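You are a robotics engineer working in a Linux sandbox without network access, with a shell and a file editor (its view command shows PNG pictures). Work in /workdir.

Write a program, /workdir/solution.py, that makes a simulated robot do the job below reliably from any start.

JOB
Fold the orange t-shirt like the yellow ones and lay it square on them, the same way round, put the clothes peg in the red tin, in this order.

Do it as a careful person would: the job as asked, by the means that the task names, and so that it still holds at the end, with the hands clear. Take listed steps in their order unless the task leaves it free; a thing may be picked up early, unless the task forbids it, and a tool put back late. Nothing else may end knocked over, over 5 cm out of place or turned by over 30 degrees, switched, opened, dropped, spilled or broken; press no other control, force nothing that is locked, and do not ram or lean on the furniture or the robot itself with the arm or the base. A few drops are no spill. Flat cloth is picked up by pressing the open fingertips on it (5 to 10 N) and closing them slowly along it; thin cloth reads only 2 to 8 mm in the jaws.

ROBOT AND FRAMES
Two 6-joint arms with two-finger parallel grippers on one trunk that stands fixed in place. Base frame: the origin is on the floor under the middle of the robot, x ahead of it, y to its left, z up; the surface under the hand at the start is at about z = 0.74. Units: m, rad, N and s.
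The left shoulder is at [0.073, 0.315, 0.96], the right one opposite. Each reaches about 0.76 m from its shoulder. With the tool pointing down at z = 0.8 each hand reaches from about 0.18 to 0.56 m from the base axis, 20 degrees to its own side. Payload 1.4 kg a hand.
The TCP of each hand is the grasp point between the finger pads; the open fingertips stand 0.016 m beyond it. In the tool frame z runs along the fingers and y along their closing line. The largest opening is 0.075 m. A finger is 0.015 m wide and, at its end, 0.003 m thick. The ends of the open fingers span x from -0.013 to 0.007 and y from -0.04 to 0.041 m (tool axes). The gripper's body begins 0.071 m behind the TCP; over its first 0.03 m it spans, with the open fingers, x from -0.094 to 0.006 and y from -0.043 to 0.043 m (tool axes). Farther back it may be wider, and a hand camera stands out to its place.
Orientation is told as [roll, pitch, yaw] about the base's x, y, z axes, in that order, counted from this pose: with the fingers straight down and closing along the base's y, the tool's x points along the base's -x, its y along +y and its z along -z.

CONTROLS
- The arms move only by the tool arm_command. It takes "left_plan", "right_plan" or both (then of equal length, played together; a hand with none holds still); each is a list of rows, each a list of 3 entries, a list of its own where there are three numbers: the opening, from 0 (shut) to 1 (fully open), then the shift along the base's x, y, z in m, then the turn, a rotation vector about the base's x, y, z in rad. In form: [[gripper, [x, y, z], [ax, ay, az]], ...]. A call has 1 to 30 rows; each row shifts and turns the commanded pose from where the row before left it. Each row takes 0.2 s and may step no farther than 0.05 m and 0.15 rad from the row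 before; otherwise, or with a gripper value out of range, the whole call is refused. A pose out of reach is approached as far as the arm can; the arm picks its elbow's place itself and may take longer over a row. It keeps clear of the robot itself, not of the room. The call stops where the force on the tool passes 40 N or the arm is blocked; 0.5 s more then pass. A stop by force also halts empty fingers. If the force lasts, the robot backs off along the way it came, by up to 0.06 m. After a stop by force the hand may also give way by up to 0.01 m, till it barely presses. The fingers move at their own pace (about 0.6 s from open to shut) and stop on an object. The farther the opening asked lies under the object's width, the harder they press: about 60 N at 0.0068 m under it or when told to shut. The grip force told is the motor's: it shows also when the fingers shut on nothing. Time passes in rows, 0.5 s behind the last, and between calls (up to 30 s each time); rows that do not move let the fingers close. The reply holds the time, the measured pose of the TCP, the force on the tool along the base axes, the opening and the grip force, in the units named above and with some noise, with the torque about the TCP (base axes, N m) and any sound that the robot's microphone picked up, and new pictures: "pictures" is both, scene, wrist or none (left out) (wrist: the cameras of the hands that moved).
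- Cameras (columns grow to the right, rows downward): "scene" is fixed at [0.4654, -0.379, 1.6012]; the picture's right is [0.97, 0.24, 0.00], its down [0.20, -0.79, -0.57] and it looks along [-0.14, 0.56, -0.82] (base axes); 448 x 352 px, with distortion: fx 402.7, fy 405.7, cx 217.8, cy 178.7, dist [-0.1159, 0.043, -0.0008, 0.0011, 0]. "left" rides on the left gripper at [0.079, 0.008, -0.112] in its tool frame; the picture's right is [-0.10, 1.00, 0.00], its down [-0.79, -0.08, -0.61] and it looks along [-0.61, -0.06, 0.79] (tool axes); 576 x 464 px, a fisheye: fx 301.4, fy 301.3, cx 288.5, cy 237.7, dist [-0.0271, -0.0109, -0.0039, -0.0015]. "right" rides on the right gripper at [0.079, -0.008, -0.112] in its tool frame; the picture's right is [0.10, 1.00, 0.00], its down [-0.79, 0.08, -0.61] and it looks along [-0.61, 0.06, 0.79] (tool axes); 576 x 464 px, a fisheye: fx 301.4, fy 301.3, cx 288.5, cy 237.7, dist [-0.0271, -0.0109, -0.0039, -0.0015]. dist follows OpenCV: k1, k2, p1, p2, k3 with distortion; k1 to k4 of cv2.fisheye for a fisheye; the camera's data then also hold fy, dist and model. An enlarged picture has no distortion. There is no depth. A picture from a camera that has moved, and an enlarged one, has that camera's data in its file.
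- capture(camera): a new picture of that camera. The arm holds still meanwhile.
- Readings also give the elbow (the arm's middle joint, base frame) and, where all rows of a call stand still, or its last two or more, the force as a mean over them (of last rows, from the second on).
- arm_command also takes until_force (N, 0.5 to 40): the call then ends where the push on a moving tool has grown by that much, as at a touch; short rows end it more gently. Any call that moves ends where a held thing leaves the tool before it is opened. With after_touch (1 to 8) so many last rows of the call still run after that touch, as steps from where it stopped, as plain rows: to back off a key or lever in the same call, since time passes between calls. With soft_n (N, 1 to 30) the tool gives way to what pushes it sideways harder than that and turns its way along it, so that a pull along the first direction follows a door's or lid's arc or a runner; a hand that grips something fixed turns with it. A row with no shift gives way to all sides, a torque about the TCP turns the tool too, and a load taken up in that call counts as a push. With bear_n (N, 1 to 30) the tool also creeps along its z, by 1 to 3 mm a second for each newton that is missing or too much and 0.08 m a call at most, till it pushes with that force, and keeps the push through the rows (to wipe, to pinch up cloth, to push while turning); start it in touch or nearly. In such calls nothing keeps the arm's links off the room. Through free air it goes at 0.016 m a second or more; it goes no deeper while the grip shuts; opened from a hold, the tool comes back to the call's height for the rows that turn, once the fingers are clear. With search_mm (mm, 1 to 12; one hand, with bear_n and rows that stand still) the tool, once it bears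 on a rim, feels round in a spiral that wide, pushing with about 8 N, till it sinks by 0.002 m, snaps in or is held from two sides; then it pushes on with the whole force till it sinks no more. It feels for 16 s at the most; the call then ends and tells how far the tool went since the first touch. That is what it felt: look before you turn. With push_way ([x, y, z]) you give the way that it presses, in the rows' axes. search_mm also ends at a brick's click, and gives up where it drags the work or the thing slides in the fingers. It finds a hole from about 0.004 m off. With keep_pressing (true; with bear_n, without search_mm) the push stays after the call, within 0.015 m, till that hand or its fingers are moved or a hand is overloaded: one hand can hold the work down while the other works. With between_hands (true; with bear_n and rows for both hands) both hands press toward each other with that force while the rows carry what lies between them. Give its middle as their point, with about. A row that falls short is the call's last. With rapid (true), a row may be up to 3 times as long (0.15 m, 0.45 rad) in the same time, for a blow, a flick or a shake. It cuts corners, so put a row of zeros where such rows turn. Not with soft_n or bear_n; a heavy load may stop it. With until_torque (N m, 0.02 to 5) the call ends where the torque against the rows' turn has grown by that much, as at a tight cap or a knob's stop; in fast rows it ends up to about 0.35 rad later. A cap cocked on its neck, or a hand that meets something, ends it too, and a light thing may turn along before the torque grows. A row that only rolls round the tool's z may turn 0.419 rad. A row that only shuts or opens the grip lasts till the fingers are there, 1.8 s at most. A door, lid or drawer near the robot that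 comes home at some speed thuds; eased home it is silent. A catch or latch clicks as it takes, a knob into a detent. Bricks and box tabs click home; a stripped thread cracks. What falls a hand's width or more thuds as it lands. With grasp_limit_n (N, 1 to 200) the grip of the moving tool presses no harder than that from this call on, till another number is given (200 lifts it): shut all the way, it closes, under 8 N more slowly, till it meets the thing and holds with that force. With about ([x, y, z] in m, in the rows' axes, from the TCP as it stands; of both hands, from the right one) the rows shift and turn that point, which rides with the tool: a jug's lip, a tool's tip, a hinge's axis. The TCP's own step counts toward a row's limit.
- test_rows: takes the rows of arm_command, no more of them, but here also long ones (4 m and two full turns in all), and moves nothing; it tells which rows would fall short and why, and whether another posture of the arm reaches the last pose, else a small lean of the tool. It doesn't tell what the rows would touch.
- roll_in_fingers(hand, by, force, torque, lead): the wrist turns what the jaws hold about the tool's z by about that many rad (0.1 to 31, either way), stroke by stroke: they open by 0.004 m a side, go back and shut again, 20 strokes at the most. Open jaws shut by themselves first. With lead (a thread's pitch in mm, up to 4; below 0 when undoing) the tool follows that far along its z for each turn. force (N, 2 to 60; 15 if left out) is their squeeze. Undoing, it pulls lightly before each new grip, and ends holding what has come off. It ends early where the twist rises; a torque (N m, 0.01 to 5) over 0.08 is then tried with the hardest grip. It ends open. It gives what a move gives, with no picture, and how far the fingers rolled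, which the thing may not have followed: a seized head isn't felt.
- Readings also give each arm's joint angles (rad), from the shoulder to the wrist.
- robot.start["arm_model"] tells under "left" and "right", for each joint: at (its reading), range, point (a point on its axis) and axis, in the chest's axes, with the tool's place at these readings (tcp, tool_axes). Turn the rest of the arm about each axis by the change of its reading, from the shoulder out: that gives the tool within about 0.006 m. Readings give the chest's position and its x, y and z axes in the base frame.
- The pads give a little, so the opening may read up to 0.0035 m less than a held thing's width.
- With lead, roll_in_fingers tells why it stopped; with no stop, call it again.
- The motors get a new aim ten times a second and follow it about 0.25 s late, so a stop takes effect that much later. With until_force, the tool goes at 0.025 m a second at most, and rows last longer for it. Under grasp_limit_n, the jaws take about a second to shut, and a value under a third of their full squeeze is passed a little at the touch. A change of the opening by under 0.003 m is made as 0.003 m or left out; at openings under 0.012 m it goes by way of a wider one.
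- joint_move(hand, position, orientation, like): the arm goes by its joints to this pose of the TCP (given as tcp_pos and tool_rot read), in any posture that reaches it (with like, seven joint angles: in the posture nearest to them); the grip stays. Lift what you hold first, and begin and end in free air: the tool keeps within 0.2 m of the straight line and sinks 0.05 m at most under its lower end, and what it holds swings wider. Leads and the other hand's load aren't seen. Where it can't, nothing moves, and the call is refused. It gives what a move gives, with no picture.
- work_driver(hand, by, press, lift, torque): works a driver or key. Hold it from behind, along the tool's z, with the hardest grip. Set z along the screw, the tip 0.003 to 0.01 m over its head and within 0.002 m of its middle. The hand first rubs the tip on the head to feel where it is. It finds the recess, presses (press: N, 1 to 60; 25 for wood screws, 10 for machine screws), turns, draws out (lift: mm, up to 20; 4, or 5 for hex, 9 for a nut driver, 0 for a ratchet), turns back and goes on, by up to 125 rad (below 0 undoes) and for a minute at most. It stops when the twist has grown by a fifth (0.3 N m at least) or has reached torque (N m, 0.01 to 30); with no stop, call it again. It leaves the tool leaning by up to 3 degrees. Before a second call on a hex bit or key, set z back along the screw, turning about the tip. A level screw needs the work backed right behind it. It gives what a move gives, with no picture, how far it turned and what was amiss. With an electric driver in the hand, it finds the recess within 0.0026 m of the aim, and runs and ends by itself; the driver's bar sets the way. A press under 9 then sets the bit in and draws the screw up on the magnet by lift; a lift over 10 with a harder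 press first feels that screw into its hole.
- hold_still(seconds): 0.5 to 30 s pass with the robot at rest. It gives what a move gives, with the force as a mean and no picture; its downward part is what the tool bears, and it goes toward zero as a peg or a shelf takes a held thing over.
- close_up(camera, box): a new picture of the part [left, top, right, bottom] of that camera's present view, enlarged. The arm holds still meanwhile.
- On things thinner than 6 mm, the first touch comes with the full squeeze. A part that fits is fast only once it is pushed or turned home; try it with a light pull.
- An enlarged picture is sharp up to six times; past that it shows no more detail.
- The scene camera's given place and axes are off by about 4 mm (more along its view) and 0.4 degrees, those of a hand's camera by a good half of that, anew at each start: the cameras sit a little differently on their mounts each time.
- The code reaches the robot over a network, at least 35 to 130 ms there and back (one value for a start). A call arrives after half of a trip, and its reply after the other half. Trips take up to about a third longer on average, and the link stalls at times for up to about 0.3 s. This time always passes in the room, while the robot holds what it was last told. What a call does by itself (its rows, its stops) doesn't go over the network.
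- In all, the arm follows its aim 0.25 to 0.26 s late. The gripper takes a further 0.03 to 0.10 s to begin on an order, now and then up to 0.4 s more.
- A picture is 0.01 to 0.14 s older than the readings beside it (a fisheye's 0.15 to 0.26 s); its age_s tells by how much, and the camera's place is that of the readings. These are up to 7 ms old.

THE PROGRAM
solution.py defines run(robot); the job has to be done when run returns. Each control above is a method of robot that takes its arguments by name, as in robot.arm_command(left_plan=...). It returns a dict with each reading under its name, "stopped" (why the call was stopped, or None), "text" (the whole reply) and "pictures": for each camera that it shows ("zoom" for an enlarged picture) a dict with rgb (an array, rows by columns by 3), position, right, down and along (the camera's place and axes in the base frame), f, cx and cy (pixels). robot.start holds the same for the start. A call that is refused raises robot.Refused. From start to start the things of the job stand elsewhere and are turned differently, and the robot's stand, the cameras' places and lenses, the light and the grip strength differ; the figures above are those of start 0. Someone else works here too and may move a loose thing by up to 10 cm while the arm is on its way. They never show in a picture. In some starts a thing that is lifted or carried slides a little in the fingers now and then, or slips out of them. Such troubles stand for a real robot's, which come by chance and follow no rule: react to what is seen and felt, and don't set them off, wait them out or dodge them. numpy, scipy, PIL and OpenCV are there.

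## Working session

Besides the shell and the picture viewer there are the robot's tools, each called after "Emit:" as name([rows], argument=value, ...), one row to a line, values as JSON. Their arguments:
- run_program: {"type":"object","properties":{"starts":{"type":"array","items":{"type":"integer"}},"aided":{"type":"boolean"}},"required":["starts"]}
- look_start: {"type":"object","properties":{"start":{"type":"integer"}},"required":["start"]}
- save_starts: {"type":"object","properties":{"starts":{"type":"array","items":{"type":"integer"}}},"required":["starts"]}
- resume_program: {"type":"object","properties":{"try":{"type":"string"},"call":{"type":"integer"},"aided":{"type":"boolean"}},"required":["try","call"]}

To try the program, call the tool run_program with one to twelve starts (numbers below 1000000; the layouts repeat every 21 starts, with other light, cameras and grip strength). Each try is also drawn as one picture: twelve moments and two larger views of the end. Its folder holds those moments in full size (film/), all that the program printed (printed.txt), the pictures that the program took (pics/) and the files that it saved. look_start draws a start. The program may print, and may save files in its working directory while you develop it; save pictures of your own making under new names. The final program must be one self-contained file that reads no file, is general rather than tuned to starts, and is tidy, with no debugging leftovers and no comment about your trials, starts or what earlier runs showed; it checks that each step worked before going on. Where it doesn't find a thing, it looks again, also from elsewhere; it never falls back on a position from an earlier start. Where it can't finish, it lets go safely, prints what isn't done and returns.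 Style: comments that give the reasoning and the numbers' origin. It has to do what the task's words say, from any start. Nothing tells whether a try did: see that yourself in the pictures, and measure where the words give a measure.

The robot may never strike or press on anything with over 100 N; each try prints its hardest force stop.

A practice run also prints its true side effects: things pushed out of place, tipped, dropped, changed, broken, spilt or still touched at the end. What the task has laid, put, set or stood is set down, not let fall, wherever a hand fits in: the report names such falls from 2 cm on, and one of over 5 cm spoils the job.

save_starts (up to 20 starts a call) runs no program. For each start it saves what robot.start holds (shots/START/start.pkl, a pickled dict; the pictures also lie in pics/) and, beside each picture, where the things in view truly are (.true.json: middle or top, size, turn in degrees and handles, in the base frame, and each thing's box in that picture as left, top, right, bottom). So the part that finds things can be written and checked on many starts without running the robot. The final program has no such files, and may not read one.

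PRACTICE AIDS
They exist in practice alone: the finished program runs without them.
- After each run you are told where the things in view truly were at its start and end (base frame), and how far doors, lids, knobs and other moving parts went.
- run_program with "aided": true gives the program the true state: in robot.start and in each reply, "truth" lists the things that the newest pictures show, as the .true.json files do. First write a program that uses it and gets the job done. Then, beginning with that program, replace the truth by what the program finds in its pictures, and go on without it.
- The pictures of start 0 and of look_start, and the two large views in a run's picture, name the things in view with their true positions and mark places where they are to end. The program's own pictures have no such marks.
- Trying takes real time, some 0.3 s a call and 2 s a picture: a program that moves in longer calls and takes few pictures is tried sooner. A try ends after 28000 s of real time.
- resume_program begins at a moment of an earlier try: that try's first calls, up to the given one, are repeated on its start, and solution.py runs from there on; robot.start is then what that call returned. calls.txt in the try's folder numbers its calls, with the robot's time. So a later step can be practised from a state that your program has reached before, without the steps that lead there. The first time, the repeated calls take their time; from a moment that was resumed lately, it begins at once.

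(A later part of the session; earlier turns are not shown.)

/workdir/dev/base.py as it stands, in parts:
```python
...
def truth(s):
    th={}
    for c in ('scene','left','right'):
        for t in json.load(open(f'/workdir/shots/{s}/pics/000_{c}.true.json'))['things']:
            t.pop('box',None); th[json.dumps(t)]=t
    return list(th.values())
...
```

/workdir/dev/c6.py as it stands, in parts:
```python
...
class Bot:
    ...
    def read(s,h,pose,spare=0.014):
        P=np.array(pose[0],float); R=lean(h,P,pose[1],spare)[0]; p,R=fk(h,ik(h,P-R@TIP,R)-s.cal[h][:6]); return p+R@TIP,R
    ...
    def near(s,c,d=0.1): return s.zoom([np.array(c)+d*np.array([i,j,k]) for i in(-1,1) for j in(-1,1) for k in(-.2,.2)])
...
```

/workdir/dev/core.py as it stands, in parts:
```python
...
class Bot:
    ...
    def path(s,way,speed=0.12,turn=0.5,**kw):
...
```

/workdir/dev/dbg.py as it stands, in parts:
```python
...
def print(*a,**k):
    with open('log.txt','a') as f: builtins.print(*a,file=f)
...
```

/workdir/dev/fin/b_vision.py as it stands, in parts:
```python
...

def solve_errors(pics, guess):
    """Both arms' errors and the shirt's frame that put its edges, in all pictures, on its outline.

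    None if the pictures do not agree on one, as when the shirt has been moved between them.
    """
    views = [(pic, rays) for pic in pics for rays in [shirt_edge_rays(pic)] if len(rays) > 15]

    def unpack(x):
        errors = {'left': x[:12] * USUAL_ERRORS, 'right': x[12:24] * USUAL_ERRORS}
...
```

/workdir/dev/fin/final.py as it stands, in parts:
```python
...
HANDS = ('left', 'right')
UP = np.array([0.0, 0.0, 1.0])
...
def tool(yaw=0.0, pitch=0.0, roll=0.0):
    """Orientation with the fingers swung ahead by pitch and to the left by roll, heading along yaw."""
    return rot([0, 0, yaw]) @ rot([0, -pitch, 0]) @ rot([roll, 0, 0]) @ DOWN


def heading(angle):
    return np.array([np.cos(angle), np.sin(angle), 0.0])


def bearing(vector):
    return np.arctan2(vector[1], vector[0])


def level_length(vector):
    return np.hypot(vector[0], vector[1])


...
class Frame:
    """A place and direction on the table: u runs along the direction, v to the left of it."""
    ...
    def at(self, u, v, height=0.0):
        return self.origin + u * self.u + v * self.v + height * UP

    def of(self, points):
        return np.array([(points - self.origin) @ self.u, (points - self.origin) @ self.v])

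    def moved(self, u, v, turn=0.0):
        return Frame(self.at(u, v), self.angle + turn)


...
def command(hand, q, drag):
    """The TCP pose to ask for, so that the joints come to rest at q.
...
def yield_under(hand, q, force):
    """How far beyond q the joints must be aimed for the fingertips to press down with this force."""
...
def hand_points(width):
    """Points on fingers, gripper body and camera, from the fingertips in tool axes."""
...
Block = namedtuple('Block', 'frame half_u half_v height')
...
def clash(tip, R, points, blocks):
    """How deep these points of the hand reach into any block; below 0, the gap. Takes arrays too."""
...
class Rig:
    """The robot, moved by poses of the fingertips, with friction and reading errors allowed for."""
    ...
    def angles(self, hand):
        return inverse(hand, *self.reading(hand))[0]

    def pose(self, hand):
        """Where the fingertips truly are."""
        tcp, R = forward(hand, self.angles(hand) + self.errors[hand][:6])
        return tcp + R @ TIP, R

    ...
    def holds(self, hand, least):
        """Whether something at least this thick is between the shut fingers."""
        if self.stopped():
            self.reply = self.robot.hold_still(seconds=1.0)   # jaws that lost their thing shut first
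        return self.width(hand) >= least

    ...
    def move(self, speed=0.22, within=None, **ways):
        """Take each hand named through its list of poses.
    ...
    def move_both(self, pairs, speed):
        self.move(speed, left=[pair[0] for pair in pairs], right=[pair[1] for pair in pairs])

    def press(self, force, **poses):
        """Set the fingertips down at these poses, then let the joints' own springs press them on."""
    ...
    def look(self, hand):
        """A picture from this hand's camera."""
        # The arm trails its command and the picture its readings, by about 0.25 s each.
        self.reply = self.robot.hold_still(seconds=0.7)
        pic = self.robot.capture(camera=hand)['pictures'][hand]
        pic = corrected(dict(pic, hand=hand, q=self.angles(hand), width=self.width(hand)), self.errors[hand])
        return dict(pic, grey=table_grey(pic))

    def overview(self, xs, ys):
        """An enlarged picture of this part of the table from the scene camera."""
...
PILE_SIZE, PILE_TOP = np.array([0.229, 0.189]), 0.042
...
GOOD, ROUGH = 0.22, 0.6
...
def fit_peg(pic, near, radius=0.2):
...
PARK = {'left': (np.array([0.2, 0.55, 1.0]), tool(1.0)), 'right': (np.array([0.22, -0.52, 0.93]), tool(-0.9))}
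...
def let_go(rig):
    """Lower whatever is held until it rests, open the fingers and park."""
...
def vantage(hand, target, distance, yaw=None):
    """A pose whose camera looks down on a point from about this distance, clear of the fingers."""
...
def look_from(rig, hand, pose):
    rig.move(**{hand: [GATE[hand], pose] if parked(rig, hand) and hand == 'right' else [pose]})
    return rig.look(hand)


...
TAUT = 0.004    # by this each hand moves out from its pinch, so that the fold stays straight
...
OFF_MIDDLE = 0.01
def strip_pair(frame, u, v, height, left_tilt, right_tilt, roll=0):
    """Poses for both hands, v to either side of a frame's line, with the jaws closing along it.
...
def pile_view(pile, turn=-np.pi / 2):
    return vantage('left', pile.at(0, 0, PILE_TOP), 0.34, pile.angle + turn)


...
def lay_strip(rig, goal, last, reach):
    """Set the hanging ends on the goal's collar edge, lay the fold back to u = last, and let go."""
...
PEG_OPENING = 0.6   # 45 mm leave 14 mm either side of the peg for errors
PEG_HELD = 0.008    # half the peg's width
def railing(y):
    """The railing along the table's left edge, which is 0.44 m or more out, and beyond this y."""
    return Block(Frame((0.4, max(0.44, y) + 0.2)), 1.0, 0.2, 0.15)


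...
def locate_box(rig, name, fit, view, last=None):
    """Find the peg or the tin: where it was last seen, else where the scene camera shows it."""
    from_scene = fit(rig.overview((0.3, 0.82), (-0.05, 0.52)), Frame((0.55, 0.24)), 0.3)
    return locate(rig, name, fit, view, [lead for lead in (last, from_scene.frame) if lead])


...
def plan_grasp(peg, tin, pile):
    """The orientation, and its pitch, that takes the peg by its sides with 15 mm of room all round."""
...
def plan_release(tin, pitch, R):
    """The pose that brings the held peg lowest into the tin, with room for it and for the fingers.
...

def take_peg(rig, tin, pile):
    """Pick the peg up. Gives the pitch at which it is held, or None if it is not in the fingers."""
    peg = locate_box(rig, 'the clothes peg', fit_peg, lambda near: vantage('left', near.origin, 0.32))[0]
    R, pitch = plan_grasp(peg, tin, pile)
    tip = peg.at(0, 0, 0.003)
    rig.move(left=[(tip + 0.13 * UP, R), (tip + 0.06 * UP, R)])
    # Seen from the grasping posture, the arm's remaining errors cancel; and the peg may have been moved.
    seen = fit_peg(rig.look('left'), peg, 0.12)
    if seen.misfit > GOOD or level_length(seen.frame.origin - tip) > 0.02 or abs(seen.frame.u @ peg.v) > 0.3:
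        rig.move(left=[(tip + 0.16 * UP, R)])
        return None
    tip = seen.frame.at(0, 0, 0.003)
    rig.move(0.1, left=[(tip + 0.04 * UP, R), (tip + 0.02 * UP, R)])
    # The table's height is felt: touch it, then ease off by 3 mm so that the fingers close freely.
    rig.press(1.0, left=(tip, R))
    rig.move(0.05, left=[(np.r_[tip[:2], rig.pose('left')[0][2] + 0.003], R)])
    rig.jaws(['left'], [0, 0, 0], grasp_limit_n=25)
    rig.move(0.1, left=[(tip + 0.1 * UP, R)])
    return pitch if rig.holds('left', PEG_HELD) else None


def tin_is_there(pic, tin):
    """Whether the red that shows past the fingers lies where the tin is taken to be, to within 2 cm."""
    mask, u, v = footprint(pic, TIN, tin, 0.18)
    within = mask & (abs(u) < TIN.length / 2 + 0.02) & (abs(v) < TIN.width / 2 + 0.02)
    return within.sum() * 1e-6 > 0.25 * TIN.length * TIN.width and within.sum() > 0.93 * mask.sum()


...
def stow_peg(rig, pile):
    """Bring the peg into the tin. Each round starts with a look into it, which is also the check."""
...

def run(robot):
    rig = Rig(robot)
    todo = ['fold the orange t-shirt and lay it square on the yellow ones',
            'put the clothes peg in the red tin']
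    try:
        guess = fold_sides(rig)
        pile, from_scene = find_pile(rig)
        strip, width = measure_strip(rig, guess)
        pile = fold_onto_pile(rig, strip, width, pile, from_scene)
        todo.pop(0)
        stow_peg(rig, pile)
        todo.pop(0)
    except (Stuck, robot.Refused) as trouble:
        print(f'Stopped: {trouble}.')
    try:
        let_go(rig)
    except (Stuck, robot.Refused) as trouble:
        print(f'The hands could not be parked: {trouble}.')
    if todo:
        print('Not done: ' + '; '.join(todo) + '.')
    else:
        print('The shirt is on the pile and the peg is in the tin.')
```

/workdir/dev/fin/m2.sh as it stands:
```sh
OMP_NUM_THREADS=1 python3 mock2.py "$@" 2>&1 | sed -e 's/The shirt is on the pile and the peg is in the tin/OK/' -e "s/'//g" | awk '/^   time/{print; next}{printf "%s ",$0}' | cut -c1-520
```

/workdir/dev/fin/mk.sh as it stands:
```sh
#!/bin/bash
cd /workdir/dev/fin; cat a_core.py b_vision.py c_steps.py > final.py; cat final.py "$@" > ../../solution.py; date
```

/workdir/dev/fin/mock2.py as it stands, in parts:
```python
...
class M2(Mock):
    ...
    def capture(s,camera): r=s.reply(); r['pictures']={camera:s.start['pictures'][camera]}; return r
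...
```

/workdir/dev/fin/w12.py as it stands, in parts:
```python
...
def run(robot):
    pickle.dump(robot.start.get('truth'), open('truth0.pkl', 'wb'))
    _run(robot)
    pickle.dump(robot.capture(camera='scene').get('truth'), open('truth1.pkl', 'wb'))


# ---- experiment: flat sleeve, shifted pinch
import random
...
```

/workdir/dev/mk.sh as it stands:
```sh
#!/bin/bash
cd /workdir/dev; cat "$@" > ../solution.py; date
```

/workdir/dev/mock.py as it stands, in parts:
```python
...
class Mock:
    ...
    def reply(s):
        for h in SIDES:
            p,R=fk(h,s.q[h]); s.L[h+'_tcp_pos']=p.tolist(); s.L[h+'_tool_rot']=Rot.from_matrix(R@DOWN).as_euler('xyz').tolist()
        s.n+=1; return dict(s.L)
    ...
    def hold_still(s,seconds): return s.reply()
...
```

```bash
cd /workdir/dev/fin; cat > y4.py <<'E'
import sys; sys.path.insert(0,'..')
from base import truth
from final import *
import final
from multiprocessing import Pool
def gap(a,b):
    "least distance between two rectangles (frame, half_u, half_v), by sampling a's outline"
    F,hu,hv=a; s=np.linspace(-1,1,21)
    P=np.array([F.at(hu*x,hv*y) for x in s for y in(-1,1)]+[F.at(hu*x,hv*y) for x in(-1,1) for y in s])
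    u,v=b[0].of(P); return np.hypot(np.maximum(abs(u)-b[1],0),np.maximum(abs(v)-b[2],0)).min()
def job(s):
    T=truth(s); g=lambda n:[t for t in T if t['name']==n]
    try: p=g('clothes peg')[0]; t=g('peg tin')[0]; y=max(g('folded yellow t-shirt'),key=lambda t:t['centre'][2])
    except (IndexError,ValueError): return []
    tin=Frame(t['top'],np.radians(t['yaw'])); pile=Frame(y['centre'],np.radians(y['yaw']+90)); out=[]
    rng=np.random.default_rng(s)
    for _ in range(40):
        r,a=rng.uniform(0.05,0.1),rng.uniform(0,6.283); peg=Frame(np.array(p['centre'])+r*heading(a),np.radians(p['yaw']))
        g1,g2=gap((peg,.042,.009),(tin,.07,.05)),gap((peg,.042,.009),(pile,.115,.095))
        if min(g1,g2)<0.005 or peg.origin[1]+0.042*abs(np.sin(peg.angle))>0.475: continue
        try:
            R,pitch=plan_grasp(peg,tin,pile); tip=peg.at(0,0,0.003)
            bl=[railing(tip[1]+0.05),Block(pile,*(PILE_SIZE/2+0.01),PILE_TOP+0.038),Block(tin,.07,.05,.04)]
            dep=[float(clash(tip,R,hand_points(0.075*PEG_OPENING),[b])) for b in bl]
            try: plan_release(tin,pitch,R); ok='ok'
            except Stuck: ok='tin'
        except Stuck: ok='peg'; dep=[9,9,9]
        out.append((s,ok,g1,g2,*dep,*peg.origin[:2]))
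    return out
if __name__=='__main__':
    O=sum(Pool(8).map(job,range(21)),[])
    print(len(O),{k:sum(o[1]==k for o in O) for k in('ok','peg','tin')})
    for o in O:
        if o[1]!='ok' or max(o[4:7])>0.0: print(o[0],o[1],'gap tin %.0f pile %.0f | depth rail %.0f pile %.0f tin %.0f | at %.0f %.0f'%tuple(np.array(o[2:])*1e3))
E
nproc; time python3 y4.py | head -70
```

```text
2
541 {'ok': 538, 'peg': 3, 'tin': 0}
0 ok gap tin 113 pile 19 | depth rail 0 pile 6 tin -46 | at 461 364
0 ok gap tin 122 pile 20 | depth rail 5 pile 7 tin -51 | at 458 388
0 ok gap tin 127 pile 16 | depth rail 6 pile 10 tin -53 | at 453 388
0 ok gap tin 129 pile 24 | depth rail -2 pile 4 tin -55 | at 457 409
0 ok gap tin 10 pile 102 | depth rail -51 pile -14 tin 1 | at 545 287
0 ok gap tin 9 pile 98 | depth rail -73 pile -18 tin 1 | at 539 265
0 ok gap tin 87 pile 26 | depth rail -75 pile 5 tin -24 | at 470 308
0 ok gap tin 123 pile 10 | depth rail 12 pile 12 tin -58 | at 451 368
1 ok gap tin 73 pile 21 | depth rail -80 pile 1 tin -28 | at 498 321
3 ok gap tin 55 pile 28 | depth rail -138 pile 4 tin -18 | at 460 228
3 ok gap tin 70 pile 19 | depth rail -31 pile 6 tin -14 | at 438 317
4 ok gap tin 93 pile 12 | depth rail -37 pile 16 tin -41 | at 481 329
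4 ok gap tin 133 pile 21 | depth rail -3 pile 15 tin -28 | at 472 431
4 ok gap tin 77 pile 29 | depth rail -26 pile 1 tin -30 | at 498 345
4 ok gap tin 81 pile 23 | depth rail -49 pile 7 tin -29 | at 494 323
5 ok gap tin 132 pile 23 | depth rail -225 pile 3 tin -93 | at 420 182
6 ok gap tin 134 pile 6 | depth rail -76 pile 19 tin -69 | at 443 270
6 ok gap tin 133 pile 10 | depth rail -67 pile 17 tin -68 | at 446 279
6 ok gap tin 126 pile 17 | depth rail -68 pile 11 tin -61 | at 453 278
6 ok gap tin 10 pile 117 | depth rail -205 pile -38 tin 6 | at 558 150
7 ok gap tin 158 pile 40 | depth rail 1 pile 6 tin -90 | at 512 398
7 ok gap tin 158 pile 33 | depth rail -95 pile 7 tin -95 | at 520 252
7 peg gap tin 187 pile 9 | depth rail 9000 pile 9000 tin 9000 | at 484 368
7 ok gap tin 174 pile 28 | depth rail 1 pile 11 tin -99 | at 498 413
8 ok gap tin 86 pile 21 | depth rail -54 pile 9 tin -31 | at 504 321
8 ok gap tin 101 pile 17 | depth rail -109 pile 13 tin -49 | at 499 276
8 ok gap tin 112 pile 21 | depth rail -121 pile 11 tin -48 | at 501 235
8 ok gap tin 117 pile 26 | depth rail -143 pile 7 tin -48 | at 506 205
8 ok gap tin 93 pile 16 | depth rail -62 pile 12 tin -38 | at 499 312
8 ok gap tin 75 pile 35 | depth rail -60 pile 1 tin -28 | at 518 310
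8 ok gap tin 105 pile 32 | depth rail -130 pile 2 tin -40 | at 512 224
8 ok gap tin 101 pile 32 | depth rail -132 pile 3 tin -47 | at 512 234
8 ok gap tin 95 pile 15 | depth rail -66 pile 12 tin -41 | at 498 308
8 ok gap tin 16 pile 124 | depth rail -132 pile -47 tin 2 | at 604 229
8 ok gap tin 113 pile 31 | depth rail -169 pile 3 tin -56 | at 511 202
8 ok gap tin 15 pile 94 | depth rail -59 pile -15 tin 1 | at 577 322
9 ok gap tin 87 pile 27 | depth rail -127 pile 4 tin -38 | at 467 244
10 ok gap tin 65 pile 18 | depth rail -59 pile 9 tin -12 | at 437 314
10 ok gap tin 109 pile 28 | depth rail -194 pile 4 tin -54 | at 435 196
10 ok gap tin 78 pile 14 | depth rail -62 pile 13 tin -16 | at 430 292
10 ok gap tin 66 pile 17 | depth rail -59 pile 11 tin -14 | at 435 313
10 ok gap tin 98 pile 11 | depth rail -102 pile 15 tin -26 | at 423 253
11 ok gap tin 152 pile 30 | depth rail -172 pile 0 tin -78 | at 469 190
11 ok gap tin 142 pile 28 | depth rail -112 pile 2 tin -74 | at 471 253
11 ok gap tin 157 pile 13 | depth rail -123 pile 14 tin -88 | at 456 252
11 ok gap tin 163 pile 11 | depth rail -151 pile 14 tin -93 | at 452 230
11 ok gap tin 150 pile 19 | depth rail -108 pile 10 tin -83 | at 462 266
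11 ok gap tin 10 pile 157 | depth rail -21 pile -63 tin 1 | at 603 326
11 ok gap tin 138 pile 29 | depth rail -94 pile 1 tin -73 | at 473 271
11 ok gap tin 7 pile 162 | depth rail -127 pile -87 tin 9 | at 606 265
11 ok gap tin 158 pile 20 | depth rail -162 pile 8 tin -83 | at 460 210
12 ok gap tin 196 pile 16 | depth rail 0 pile 3 tin -100 | at 451 398
12 ok gap tin 209 pile 10 | depth rail 0 pile 3 tin -113 | at 445 409
13 peg gap tin 109 pile 9 | depth rail 9000 pile 9000 tin 9000 | at 506 233
13 ok gap tin 96 pile 22 | depth rail -10 pile 12 tin -35 | at 511 342
13 peg gap tin 113 pile 7 | depth rail 9000 pile 9000 tin 9000 | at 503 229
13 ok gap tin 128 pile 9 | depth rail -149 pile 15 tin -61 | at 505 200
13 ok gap tin 11 pile 107 | depth rail -31 pile -34 tin 2 | at 595 339
13 ok gap tin 116 pile 19 | depth rail -153 pile 14 tin -59 | at 515 206
14 ok gap tin 201 pile 15 | depth rail -154 pile 9 tin -171 | at 416 217
14 ok gap tin 201 pile 19 | depth rail -200 pile 2 tin -206 | at 418 213
16 ok gap tin 83 pile 23 | depth rail -35 pile 6 tin -24 | at 434 341
16 ok gap tin 99 pile 7 | depth rail 3 pile 7 tin -27 | at 427 370
16 ok gap tin 89 pile 17 | depth rail -95 pile 5 tin -39 | at 419 318
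17 ok gap tin 178 pile 12 | depth rail 6 pile 9 tin -91 | at 504 404
17 ok gap tin 165 pile 22 | depth rail 10 pile 9 tin -77 | at 511 387
17 ok gap tin 166 pile 29 | depth rail -59 pile 3 tin -96 | at 502 301
17 ok gap tin 160 pile 33 | depth rail -60 pile 0 tin -94 | at 507 309
17 ok gap tin 172 pile 24 | depth rail -53 pile 9 tin -95 | at 496 297
real	1m41.027s
user	2m45.745s
sys	0m30.649s
```

```bash
cd /workdir/dev/fin; python3 - <<'E'
s=open('c_steps.py').read()
old=s[s.index('def take_peg(rig, tin, pile):'):s.index('def tin_is_there(pic, tin):')]
new='''def grip_peg(rig, tip, R):
    """Come down round the peg, close on it and lift. True if it is in the fingers."""
    rig.move(0.1, left=[(tip + 0.04 * UP, R), (tip + 0.02 * UP, R)])
    # The table's height is felt: touch it, then ease off by 3 mm so that the fingers close freely.
    rig.press(1.0, left=(tip, R))
    rig.move(0.05, left=[(np.r_[tip[:2], rig.pose('left')[0][2] + 0.003], R)])
    rig.jaws(['left'], [0, 0, 0], grasp_limit_n=25)
    rig.move(0.1, left=[(tip + 0.1 * UP, R)])
    return rig.holds('left', PEG_HELD)


def take_peg(rig, tin, pile):
    """Pick the peg up. Gives the pitch at which it is held, or None if it is not in the fingers."""
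    peg = locate_box(rig, 'the clothes peg', fit_peg, lambda near: vantage('left', near.origin, 0.32))[0]
    for _ in range(2):
        R, pitch = plan_grasp(peg, tin, pile)
        rig.move(left=[(peg.at(0, 0, height), R) for height in (0.133, 0.063)])
        # Seen from the grasping posture, the arm's remaining errors cancel; and the peg may have moved.
        seen, misfit = fit_peg(rig.look('left'), peg, 0.12)
        if misfit < GOOD and level_length(seen.origin - peg.origin) < 0.02 and abs(seen.u @ peg.v) < 0.3:
            return pitch if grip_peg(rig, seen.at(0, 0, 0.003), R) else None
        rig.move(left=[(peg.at(0, 0, 0.16), R)])
        if misfit > GOOD:
            break
        peg = seen
    return None


'''
open('c_steps.py','w').write(s.replace(old,new))
w=open('w12.py').read()
w=w[:w.index('# ---- experiment')].replace("    pickle.dump(robot.start.get('truth'), open('truth0.pkl', 'wb'))\n","").replace("    pickle.dump(robot.capture(camera='scene').get('truth'), open('truth1.pkl', 'wb'))\n","")
w+='''
_jaws = Rig.jaws
def jaws(s, hands, openings, *a, **k):
    r = _jaws(s, hands, openings, *a, **k)
    if len(hands) == 2 and len(openings) > 10:
        s.overview((0.35, 0.62), (-0.2, 0.12))
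        for h in HANDS: s.robot.capture(camera=h)
    return r
Rig.jaws = jaws
'''
open('w14.py','w').write(w)
E
./mk.sh; awk 'length>110' final.py; bash m2.sh 0 2>&1 | tail -2; ./mk.sh w14.py
```

```text
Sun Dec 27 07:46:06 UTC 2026
0 : TIGHT pinch:839 {arms: 14}; TIGHT pinch:840 {arms: 14}; TIGHT pinch:844 {arms: 15}; TIGHT lift_strip:1087 {arms: 17}; TIGHT lay_strip:1107 {left: 14}; OK.    time 160 calls 108
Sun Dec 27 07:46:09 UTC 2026
```

Emit:
run_program(starts=[548,552])

```text
start 548: the program ran to its end; ended at 214 s after 114 calls; force stops 0; side effects: none; picture: runs/045_start548/film.png
truly, at the start (base frame, m): orange t-shirt middle [0.44, -0.093, 0.742], its own corners (two of the hem, then the upper outer ends) [[0.171, 0.002, 0.742], [0.264, -0.318, 0.742], [0.621, -0.303, 0.743], [0.479, 0.181, 0.743]], the middle of its top edge [0.635, -0.036, 0.742], 100% lying open; clothes peg middle [0.53, 0.397, 0.747], turned 87.0 degrees; peg tin top [0.693, 0.199, 0.744], turned -83.0 degrees; folded yellow t-shirt middle [0.284, 0.352, 0.771], turned -89.0 degrees; folded yellow t-shirt middle [0.295, 0.344, 0.75], turned -92.0 degrees
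truly, at the end (base frame, m): orange t-shirt middle [0.277, 0.358, 0.796], its own corners (two of the hem, then the upper outer ends) [[0.379, 0.392, 0.79], [0.373, 0.35, 0.792], [0.308, 0.382, 0.797], [0.33, 0.315, 0.801]], the middle of its top edge [0.385, 0.353, 0.785], 27% lying open; clothes peg middle [0.709, 0.182, 0.751], turned 77.0 degrees; peg tin top [0.692, 0.199, 0.744], turned -83.0 degrees; porch post middle [0.24, -0.525, 0.764], turned -90.0 degrees; gable with a hole middle [0.245, -0.585, 0.777], turned 0.0 degrees; porch post middle [0.32, -0.525, 0.764], turned -90.0 degrees; long plain log middle [0.245, -0.645, 0.75], turned 0.0 degrees; long green log middle [0.245, -0.695, 0.75], turned 0.0 degrees; chimney middle [0.42, -0.525, 0.759], turned -90.0 degrees; plain gable middle [0.425, -0.585, 0.777], turned 0.0 degrees; long plain log middle [0.245, -0.745, 0.75], turned 0.0 degrees; long green log middle [0.425, -0.645, 0.75], turned 0.0 degrees; folded yellow t-shirt middle [0.284, 0.352, 0.771], turned -89.0 degrees; long plain log middle [0.425, -0.695, 0.75], turned 0.0 degrees; folded yellow t-shirt middle [0.295, 0.344, 0.75], turned -92.0 degrees; long plain log middle [0.245, -0.795, 0.75], turned 0.0 degrees
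The shirt is on the pile and the peg is in the tin.

start 552: the program ran to its end; ended at 213 s after 113 calls; force stops 0; side effects: none; picture: runs/045_start552/film.png
truly, at the start (base frame, m): orange t-shirt middle [0.45, -0.177, 0.742], its own corners (two of the hem, then the upper outer ends) [[0.209, -0.025, 0.742], [0.229, -0.357, 0.742], [0.58, -0.421, 0.743], [0.549, 0.082, 0.743]], the middle of its top edge [0.653, -0.164, 0.742], 100% lying open; clothes peg middle [0.486, 0.206, 0.747], turned -89.0 degrees; peg tin top [0.637, 0.212, 0.744], turned -99.0 degrees; folded yellow t-shirt middle [0.305, 0.282, 0.771], turned -82.0 degrees; folded yellow t-shirt middle [0.319, 0.281, 0.75], turned -84.0 degrees
truly, at the end (base frame, m): orange t-shirt middle [0.303, 0.277, 0.796], its own corners (two of the hem, then the upper outer ends) [[0.382, 0.316, 0.788], [0.37, 0.289, 0.79], [0.352, 0.301, 0.791], [0.366, 0.231, 0.806]], the middle of its top edge [0.417, 0.301, 0.782], 27% lying open; clothes peg middle [0.656, 0.207, 0.751], turned -100.0 degrees; peg tin top [0.637, 0.212, 0.744], turned -99.0 degrees; porch post middle [0.24, -0.575, 0.764], turned -90.0 degrees; porch post middle [0.32, -0.575, 0.764], turned -90.0 degrees; gable with a hole middle [0.245, -0.635, 0.777], turned 0.0 degrees; long plain log middle [0.245, -0.695, 0.75], turned 0.0 degrees; chimney middle [0.42, -0.575, 0.759], turned -90.0 degrees; plain gable middle [0.425, -0.635, 0.777], turned 0.0 degrees; long green log middle [0.245, -0.745, 0.75], turned 0.0 degrees; long green log middle [0.425, -0.695, 0.75], turned 0.0 degrees; long plain log middle [0.245, -0.795, 0.75], turned 0.0 degrees; long plain log middle [0.425, -0.745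, 0.75], turned 0.0 degrees; long plain log middle [0.245, -0.845, 0.75], turned 0.0 degrees; folded yellow t-shirt middle [0.305, 0.282, 0.771], turned -82.0 degrees; long plain log middle [0.425, -0.795, 0.75], turned 0.0 degrees
The shirt is on the pile and the peg is in the tin.
```

```bash
cd /workdir/runs; grep -A9 "fit_strip" 045_start552/log.txt | cut -c1-170;  grep -A9 "fit_strip" 045_start548/log.txt | cut -c1-170; grep -A14 "fit_peg" 045_start548/log.txt | cut -c1-120 | head -30; cd ../dev/fin; python3 - <<'E'
import cv2,glob,numpy as np
ims=[]
for s in (552,548):
    P=sorted(glob.glob(f'/workdir/runs/045_start{s}/pics/*.png'))
    z=[i for i,p in enumerate(P) if 'zoom' in p]
    k=z[2]
    for p in (P[k],P[k+1],P[k+3],P[k+4]):
        im=cv2.resize(cv2.imread(p),(448,360)); cv2.putText(im,f'{s} '+p.split('/')[-1],(5,20),0,0.6,(255,255,255),1); ims.append(im)
cv2.imwrite('../o.png',np.vstack([np.hstack(ims[:4]),np.hstack(ims[4:])]))
E
```

```text
   fit_strip (F(0.255,0.024,-16.7), np.float64(0.4503688324369094), np.float64(0.17580482466791975))
   plate_overlap 0.0
115.7 lift_strip:1081 l[498,64,871] r[-1,-40,-107] F-1.4 w22.9 r[441,-127,872] r[-1,-42,75] F1.5 w22.0 
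117.6 pinch:839 l[480,23,764] r[-2,-40,-106] F1.9 w67.8 r[449,-78,764] r[1,-40,73] F0.8 w67.5 
119.5 pinch:840 l[484,24,749] r[-1,-39,-107] F9.0 w67.8 r[452,-80,749] r[-1,-41,75] F7.5 w67.5 
128.4 pinch:842 l[484,24,748] r[-1,-39,-106] F10.9 w7.5 r[452,-80,748] r[-1,-41,75] F9.9 w7.5 
129.6 pinch:844 l[485,22,760] r[0,-40,-108] F-1.7 w7.0 r[452,-79,760] r[-1,-42,75] F-0.9 w7.0 
133.6 lift_strip:1087 l[463,29,1029] r[14,-52,-116] F-2.5 w7.0 r[431,-76,1032] r[0,-52,74] F-1.4 w7.0 
   fit_pile F(0.298,0.289,9.2) m=0.88
137.1 lay_strip:1100 l[447,352,1006] r[24,-51,-94] F0.3 w7.0 r[456,239,1007] r[-28,-66,120] F-2.1 w6.8 
   fit_strip (F(0.256,0.015,-16.0), np.float64(0.44626197734565615), np.float64(0.18655851528007797))
   plate_overlap 0.014504243217650564
114.0 lift_strip:1081 l[508,57,868] r[8,-38,-114] F-1.8 w22.8 r[450,-134,871] r[1,-42,71] F1.0 w22.8 
115.9 pinch:839 l[484,18,769] r[5,-40,-112] F0.2 w67.5 r[455,-92,766] r[2,-41,70] F1.2 w67.8 
117.8 pinch:840 l[486,18,750] r[5,-39,-112] F8.3 w67.5 r[456,-93,747] r[1,-42,71] F7.2 w67.8 
128.0 pinch:842 l[488,18,749] r[6,-39,-113] F9.2 w7.8 r[456,-93,747] r[1,-42,71] F10.4 w7.8 
129.6 pinch:844 l[493,16,762] r[7,-39,-114] F-0.5 w7.5 r[457,-92,760] r[1,-42,71] F-1.8 w7.5 
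133.5 lift_strip:1087 l[469,24,1026] r[23,-50,-125] F-2.1 w7.5 r[436,-88,1026] r[2,-52,71] F-2.9 w7.5 
   fit_pile F(0.286,0.358,0.6) m=0.09
137.9 lay_strip:1100 l[419,407,1009] r[27,-53,-85] F-1.2 w7.2 r[416,288,1011] r[-25,-67,109] F-2.3 w7.5 
   fit_peg F(0.521,0.409,87.4) m=0.07
176.8 locate:813 l[471,401,935] r[0,-20,10] F0.7 w44.7 
   fit_peg F(0.518,0.403,-92.6) m=0.07
181.6 take_peg:1257 l[507,401,799] r[-2,-34,86] F0.2 w44.7 
   fit_peg F(0.514,0.410,-92.6) m=0.13
184.1 grip_peg:1243 l[513,411,765] r[-4,-35,87] F1.8 w44.7 
186.0 grip_peg:1245 l[514,411,746] r[-4,-35,88] F5.2 w45.0 
186.8 grip_peg:1246 l[518,410,750] r[-5,-35,88] F0.3 w44.7 
189.8 grip_peg:1247 l[518,411,751] r[-5,-35,88] F-0.1 w16.5 
191.5 grip_peg:1248 l[519,411,846] r[-5,-35,88] F-1.1 w16.5 
   plan_release [0.694 0.2   0.763]
195.0 put_in_tin:1280 l[689,195,805] r[-40,-19,98] F-0.3 w16.5 
195.8 put_in_tin:1280 l[695,200,806] r[-42,-19,98] F-1.1 w16.5 
196.7 put_in_tin:1280 l[693,201,807] r[-41,-20,98] F-1.7 w16.5 
   tin_is_there True
199.8 put_in_tin:1287 l[697,200,771] r[-43,-19,99] F0.1 w16.5 
200.7 put_in_tin:1292 l[694,198,767] r[-42,-18,98] F-0.2 w16.5 
202.1 put_in_tin:1293 l[694,198,769] r[-42,-18,98] F-1.6 w31.5 
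204.7 put_in_tin:1296 l[684,189,916] r[-43,-19,100] F-1.9 w31.5 
```

View /workdir/dev/o.png

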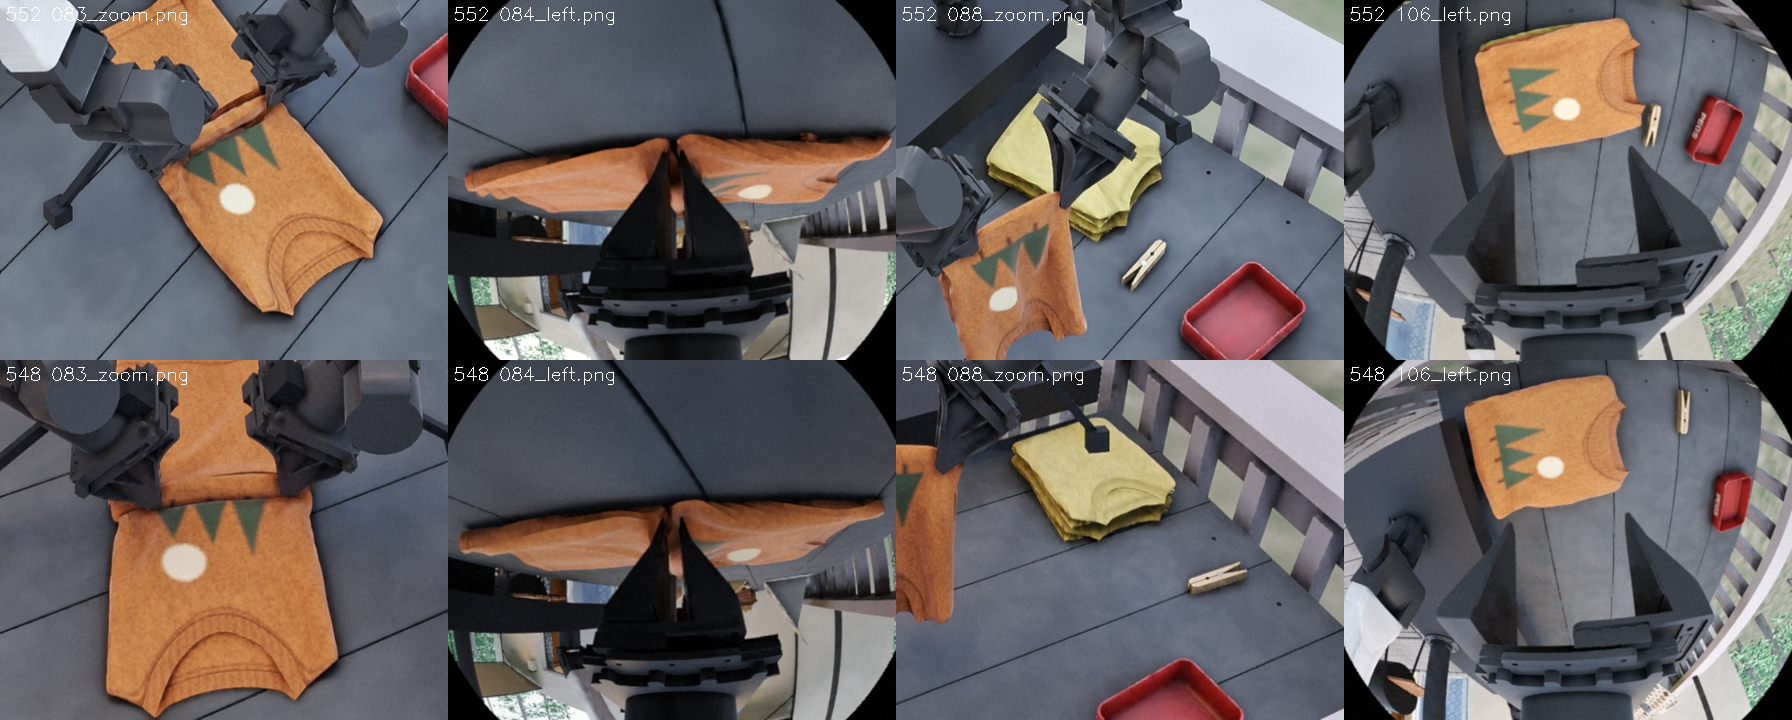

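```bash
cd /workdir/dev/fin; grep solve_errors ../../runs/045_start548/log.txt ../../runs/045_start552/log.txt; python3 - <<'E'
w=open('w14.py').read()
w=w[:w.index('_jaws = Rig.jaws')]
w+='''
def run(robot):
    first = dict(robot.start)
    robot.start['pictures'] = robot.capture(camera='scene')['pictures']
    rig = Rig(robot)
    log({k: v for k, v in first.items() if k not in ('pictures', 'arm_model', 'text')})
    if first['time'] < 150:
        rig.overview((0.35, 0.62), (-0.2, 0.12))
        for h in HANDS: robot.capture(camera=h)
        return
    import re
    rig.errors['left'][:6] = np.radians(ERR)
    try: stow_peg(rig, Frame((0.284, 0.352), 0.017)); print('in tin')
    except Stuck as e: print(e)
    let_go(rig)
'''
import re
l=[x for x in open('../../runs/045_start548/log.txt') if 'solve_errors' in x][0]
w+='ERR = '+re.search(r'\[\[(.*?)\]',l).group(0)[1:]+'\n'
open('w15.py','w').write(w)
E
tail -1 w15.py; ./mk.sh w15.py
```

```text
../../runs/045_start548/log.txt:   solve_errors (F(0.203,-0.160,16.4), [[0.7, -0.4, 0.3, -3.7, 0.9, -1.7], [0.4, -0.3, -0.5, -0.8, -1.5, -1.9]])
../../runs/045_start552/log.txt:   solve_errors (F(0.212,-0.190,1.9), [[-1.7, -0.5, 0.8, 1.3, 2.0, -1.9], [-1.3, -0.2, -0.3, -0.5, -0.8, 0.1]])
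ERR = [0.7, -0.4, 0.3, -3.7, 0.9, -1.7]
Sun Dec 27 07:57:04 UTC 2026
```

Emit:
resume_program(try="044_start548", call=93)

```text
start 548: the program ran to its end; ended at 225 s after 30 calls; force stops 0; side effects: none; picture: runs/046_start548/film.png
truly, at the start (base frame, m): orange t-shirt middle [0.44, -0.093, 0.742], its own corners (two of the hem, then the upper outer ends) [[0.171, 0.002, 0.742], [0.264, -0.318, 0.742], [0.621, -0.303, 0.743], [0.479, 0.181, 0.743]], the middle of its top edge [0.635, -0.036, 0.742], 100% lying open; clothes peg middle [0.53, 0.397, 0.747], turned 87.0 degrees; peg tin top [0.693, 0.199, 0.744], turned -83.0 degrees; folded yellow t-shirt middle [0.284, 0.352, 0.771], turned -89.0 degrees; folded yellow t-shirt middle [0.295, 0.344, 0.75], turned -92.0 degrees
truly, at the end (base frame, m): orange t-shirt middle [0.275, 0.351, 0.795], its own corners (two of the hem, then the upper outer ends) [[0.389, 0.391, 0.793], [0.381, 0.341, 0.794], [0.31, 0.399, 0.804], [0.298, 0.287, 0.795]], the middle of its top edge [0.382, 0.342, 0.797], 26% lying open; clothes peg middle [0.721, 0.186, 0.751], turned 83.0 degrees; peg tin top [0.693, 0.199, 0.744], turned -83.0 degrees; porch post middle [0.24, -0.525, 0.764], turned -90.0 degrees; gable with a hole middle [0.245, -0.585, 0.777], turned 0.0 degrees; porch post middle [0.32, -0.525, 0.764], turned -90.0 degrees; long plain log middle [0.245, -0.645, 0.75], turned 0.0 degrees; long green log middle [0.245, -0.695, 0.75], turned 0.0 degrees; chimney middle [0.42, -0.525, 0.759], turned -90.0 degrees; plain gable middle [0.425, -0.585, 0.777], turned 0.0 degrees; long plain log middle [0.245, -0.745, 0.75], turned 0.0 degrees; long green log middle [0.425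, -0.645, 0.75], turned 0.0 degrees; folded yellow t-shirt middle [0.284, 0.352, 0.771], turned -89.0 degrees; long plain log middle [0.425, -0.695, 0.75], turned 0.0 degrees; folded yellow t-shirt middle [0.295, 0.344, 0.75], turned -92.0 degrees; long plain log middle [0.245, -0.795, 0.75], turned 0.0 degrees
in tin
```

Emit:
resume_program(try="044_start552", call=64)

```text
start 552: the program ran to its end; ended at 136 s after 4 calls; force stops 0; side effects: line tee is still touched; picture: runs/047_start552/film.png
truly, at the start (base frame, m): orange t-shirt middle [0.45, -0.177, 0.742], its own corners (two of the hem, then the upper outer ends) [[0.209, -0.025, 0.742], [0.229, -0.357, 0.742], [0.58, -0.421, 0.743], [0.549, 0.082, 0.743]], the middle of its top edge [0.653, -0.164, 0.742], 100% lying open; clothes peg middle [0.486, 0.206, 0.747], turned -89.0 degrees; peg tin top [0.637, 0.212, 0.744], turned -99.0 degrees; folded yellow t-shirt middle [0.305, 0.282, 0.771], turned -82.0 degrees; folded yellow t-shirt middle [0.319, 0.281, 0.75], turned -84.0 degrees
truly, at the end (base frame, m): orange t-shirt middle [0.478, -0.032, 0.747], its own corners (two of the hem, then the upper outer ends) [[0.299, 0.055, 0.742], [0.289, 0.014, 0.741], [0.578, 0.014, 0.741], [0.553, -0.117, 0.746]], the middle of its top edge [0.645, -0.079, 0.742], 43% lying open; clothes peg middle [0.486, 0.206, 0.747], turned -89.0 degrees; peg tin top [0.637, 0.212, 0.744], turned -99.0 degrees; red tin middle [0.637, 0.212, 0.76], turned -99.0 degrees; folded yellow t-shirt middle [0.319, 0.281, 0.75], turned -84.0 degrees; folded yellow t-shirt middle [0.305, 0.282, 0.771], turned -82.0 degrees
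```

```bash
cd /workdir/runs; cut -c1-900 047_start552/log.txt; ls 047_start552/pics; python3 - <<'E'
import cv2,glob,numpy as np
ims=[]
P=sorted(glob.glob('/workdir/runs/047_start552/pics/*.png'))[-3:]
Q=sorted(glob.glob('/workdir/runs/045_start552/pics/08[345]*.png'))
for p in P+Q:
    im=cv2.resize(cv2.imread(p),(576,464)); cv2.putText(im,p.split('/')[-3][:3]+' '+p.split('/')[-1],(5,20),0,0.6,(255,255,255),1); ims.append(im)
cv2.imwrite('/workdir/dev/o.png',np.vstack([np.hstack(ims[:3]),np.hstack(ims[3:6])]))
E
```

```text
{'stopped': None, 'time': 135.2, 'left_tcp_pos': [0.4908, 0.0439, 0.7596], 'left_tool_rot': [-0.014, -0.686, -1.873], 'left_wrist_force': [-0.6, 1.2, 9.8], 'left_ft_torque': [-0.03, 0.0, 0.0], 'left_width': 0.0079, 'left_finger_force': 17.7, 'left_joint angles': [0.394, 1.086, 0.0, 1.105, 0.895, 0.887, -1.464], 'left_elbow': [0.2938, 0.203, 1.083], 'right_tcp_pos': [0.449, -0.0757, 0.761], 'right_tool_rot': [-0.014, -0.719, 1.311], 'right_wrist_force': [-1.6, -0.4, 10.8], 'right_ft_torque': [0.0, -0.02, -0.03], 'right_width': 0.0064, 'right_finger_force': 57.8, 'right_joint angles': [0.389, 0.691, 0.0, 1.934, 0.017, 1.028, -0.773], 'right_elbow': [0.234, -0.228, 1.1628], "left joints allow a turn about the tool's z of": [0.524, -3.665], "right joints allow a turn about the tool's z of": [2.967, -1.222], 'chest position': [-0.0004, 0.0, 0.9598], 'chest axes': [[1.0, 0.0, 0.0004], [0.0, 1.
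083_scene.json
083_scene.png
084_zoom.json
084_zoom.png
085_left.json
085_left.png
086_right.json
086_right.png
```

View /workdir/dev/o.png

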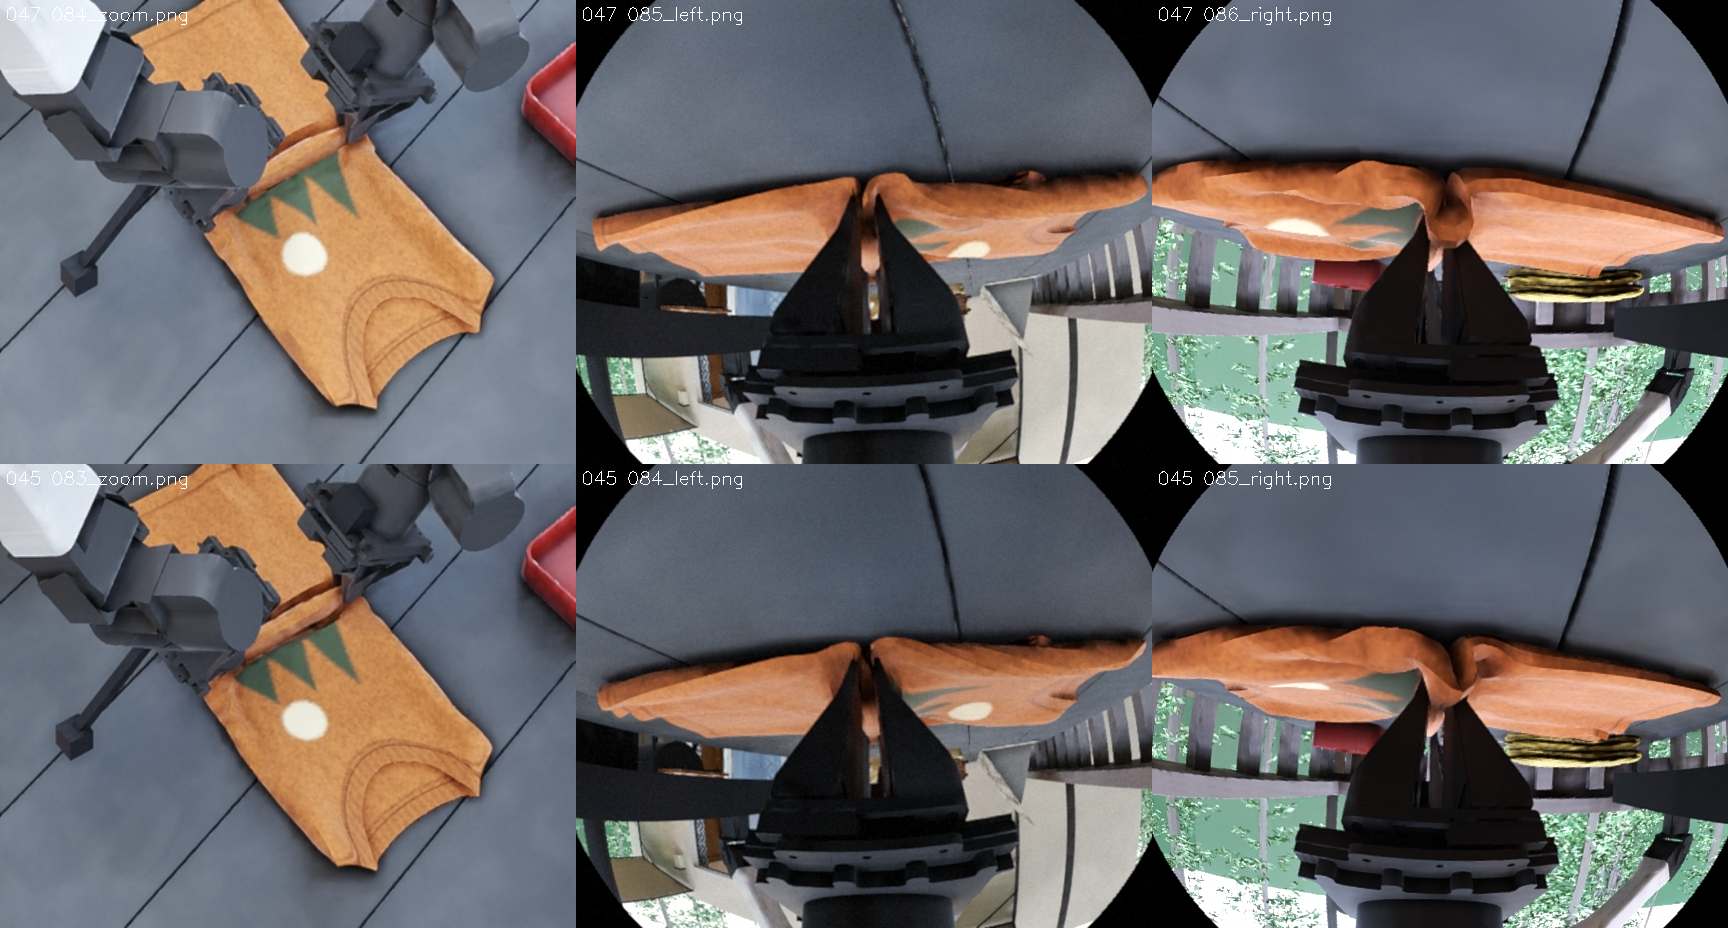

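```bash
cd /workdir/dev/fin; grep "fit_pile" ../../runs/045_start552/log.txt; python3 - <<'E'
w=open('w14.py').read()
w=w[:w.index('_jaws = Rig.jaws')]
w+='''
def run(robot):
    robot.start['pictures'] = {'scene': SCENE(robot)}
    rig = Rig(robot)
    rig.errors['left'][:6] = np.radians([-1.7, -0.5, 0.8, 1.3, 2.0, -1.9]); rig.errors['right'][:6] = np.radians([-1.3, -0.2, -0.3, -0.5, -0.8, 0.1])
    rig.grip = dict.fromkeys(HANDS, 0.0)
    for h in HANDS:
        q = rig.angles(h); b = yield_under(h, q, 6.0); rig.drag[h] = np.clip(b / 0.01, -1, 1); rig.aim[h] = command(h, q + b, rig.drag[h])
    l, r = rig.pose('left')[0], rig.pose('right')[0]
    fold = Frame((l + r) / 2, bearing(l - r) - np.pi / 2); reach = 0.054
    ff = lambda: log('grip', [(rig.reply[h + '_finger_force'], rig.reply[h + '_width']) for h in HANDS])
    ff()
    if WAIT: rig.reply = robot.hold_still(seconds=WAIT); ff()
    rig.move_both([strip_pair(fold, 0, reach, 0.02, 38, 40)], 0.1); ff()
    rig.move_both([strip_pair(fold, 0, reach + TAUT, 0.1, *TILT1), strip_pair(fold, -0.02, reach + TAUT, 0.29, *TILT2)], 0.1); ff()
    rig.overview((0.2, 0.6), (-0.15, 0.35))
    pile = Frame((0.305, 0.282), np.radians(8)); goal = pile.moved(0.003, 0)
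    lay_strip(rig, goal.moved(0, OFF_MIDDLE), -0.076, reach)
    rig.move(left=[(goal.at(-0.06, 0.05, 0.2), tool(goal.angle - 0.8, -0.1))] * 2, right=[(np.array([0.34, -0.1, 0.95]), tool(0.8)), PARK['right']])
    look_from(rig, 'left', pile_view(pile))
def SCENE(robot): return robot.capture(camera='scene')['pictures']['scene']
'''
open('w16.py','w').write(w)
E
echo "WAIT, TILT1, TILT2 = 1.5, (44, 45), (50, 50)" > wv.py; ./mk.sh w16.py wv.py
```

```text
   fit_pile F(0.297,0.290,8.6) m=0.05
   fit_pile F(0.312,0.276,8.0) m=0.05
   fit_pile F(0.298,0.289,9.2) m=0.88
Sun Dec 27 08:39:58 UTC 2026
```

Emit:
resume_program(try="044_start552", call=64)

```text
start 552: the program ran to its end; ended at 163 s after 13 calls; force stops 0; side effects: none; picture: runs/048_start552/film.png
truly, at the start (base frame, m): orange t-shirt middle [0.45, -0.177, 0.742], its own corners (two of the hem, then the upper outer ends) [[0.209, -0.025, 0.742], [0.229, -0.357, 0.742], [0.58, -0.421, 0.743], [0.549, 0.082, 0.743]], the middle of its top edge [0.653, -0.164, 0.742], 100% lying open; clothes peg middle [0.486, 0.206, 0.747], turned -89.0 degrees; peg tin top [0.637, 0.212, 0.744], turned -99.0 degrees; folded yellow t-shirt middle [0.305, 0.282, 0.771], turned -82.0 degrees; folded yellow t-shirt middle [0.319, 0.281, 0.75], turned -84.0 degrees
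truly, at the end (base frame, m): orange t-shirt middle [0.294, 0.285, 0.797], its own corners (two of the hem, then the upper outer ends) [[0.362, 0.313, 0.79], [0.363, 0.283, 0.787], [0.331, 0.312, 0.796], [0.367, 0.252, 0.807]], the middle of its top edge [0.412, 0.31, 0.783], 27% lying open; clothes peg middle [0.486, 0.206, 0.747], turned -89.0 degrees; peg tin top [0.637, 0.212, 0.744], turned -99.0 degrees; porch post middle [0.24, -0.575, 0.764], turned -90.0 degrees; porch post middle [0.32, -0.575, 0.764], turned -90.0 degrees; gable with a hole middle [0.245, -0.635, 0.777], turned 0.0 degrees; folded yellow t-shirt middle [0.305, 0.282, 0.771], turned -82.0 degrees; folded yellow t-shirt middle [0.319, 0.281, 0.75], turned -84.0 degrees; long plain log middle [0.245, -0.695, 0.75], turned 0.0 degrees; chimney middle [0.42, -0.575, 0.759], turned -90.0 degrees; plain gable middle [0.425, -0.635, 0.777], turned 0.0 degrees; long green log middle [0.245, -0.745, 0.75], turned 0.0 degrees; long green log middle [0.425, -0.695, 0.75], turned 0.0 degrees; long plain log middle [0.245, -0.795, 0.75], turned 0.0 degrees; long plain log middle [0.425, -0.745, 0.75], turned 0.0 degrees; long plain log middle [0.245, -0.845, 0.75], turned 0.0 degrees
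```

```bash
cd /workdir/runs; grep grip 048_start552/log.txt; cat > /workdir/dev/fin/y5.py <<'E'
import cv2,glob,sys,numpy as np
ims=[]
for r in sys.argv[1:]:
    P=sorted(glob.glob(f'/workdir/runs/{r}_start552/pics/*.png'))[-2:]
    for p in P:
        im=cv2.resize(cv2.imread(p),(448,360)); cv2.putText(im,r,(5,20),0,0.6,(255,255,255),1); ims.append(im)
cv2.imwrite('/workdir/dev/o.png',np.hstack(ims))
E
python3 /workdir/dev/fin/y5.py 048
```

```text
grip [(17.7, 0.0079), (57.8, 0.0064)]
grip [(16.9, 0.0079), (57.9, 0.0064)]
grip [(17.0, 0.0077), (58.1, 0.0064)]
grip [(16.1, 0.0077), (58.1, 0.0064)]
```

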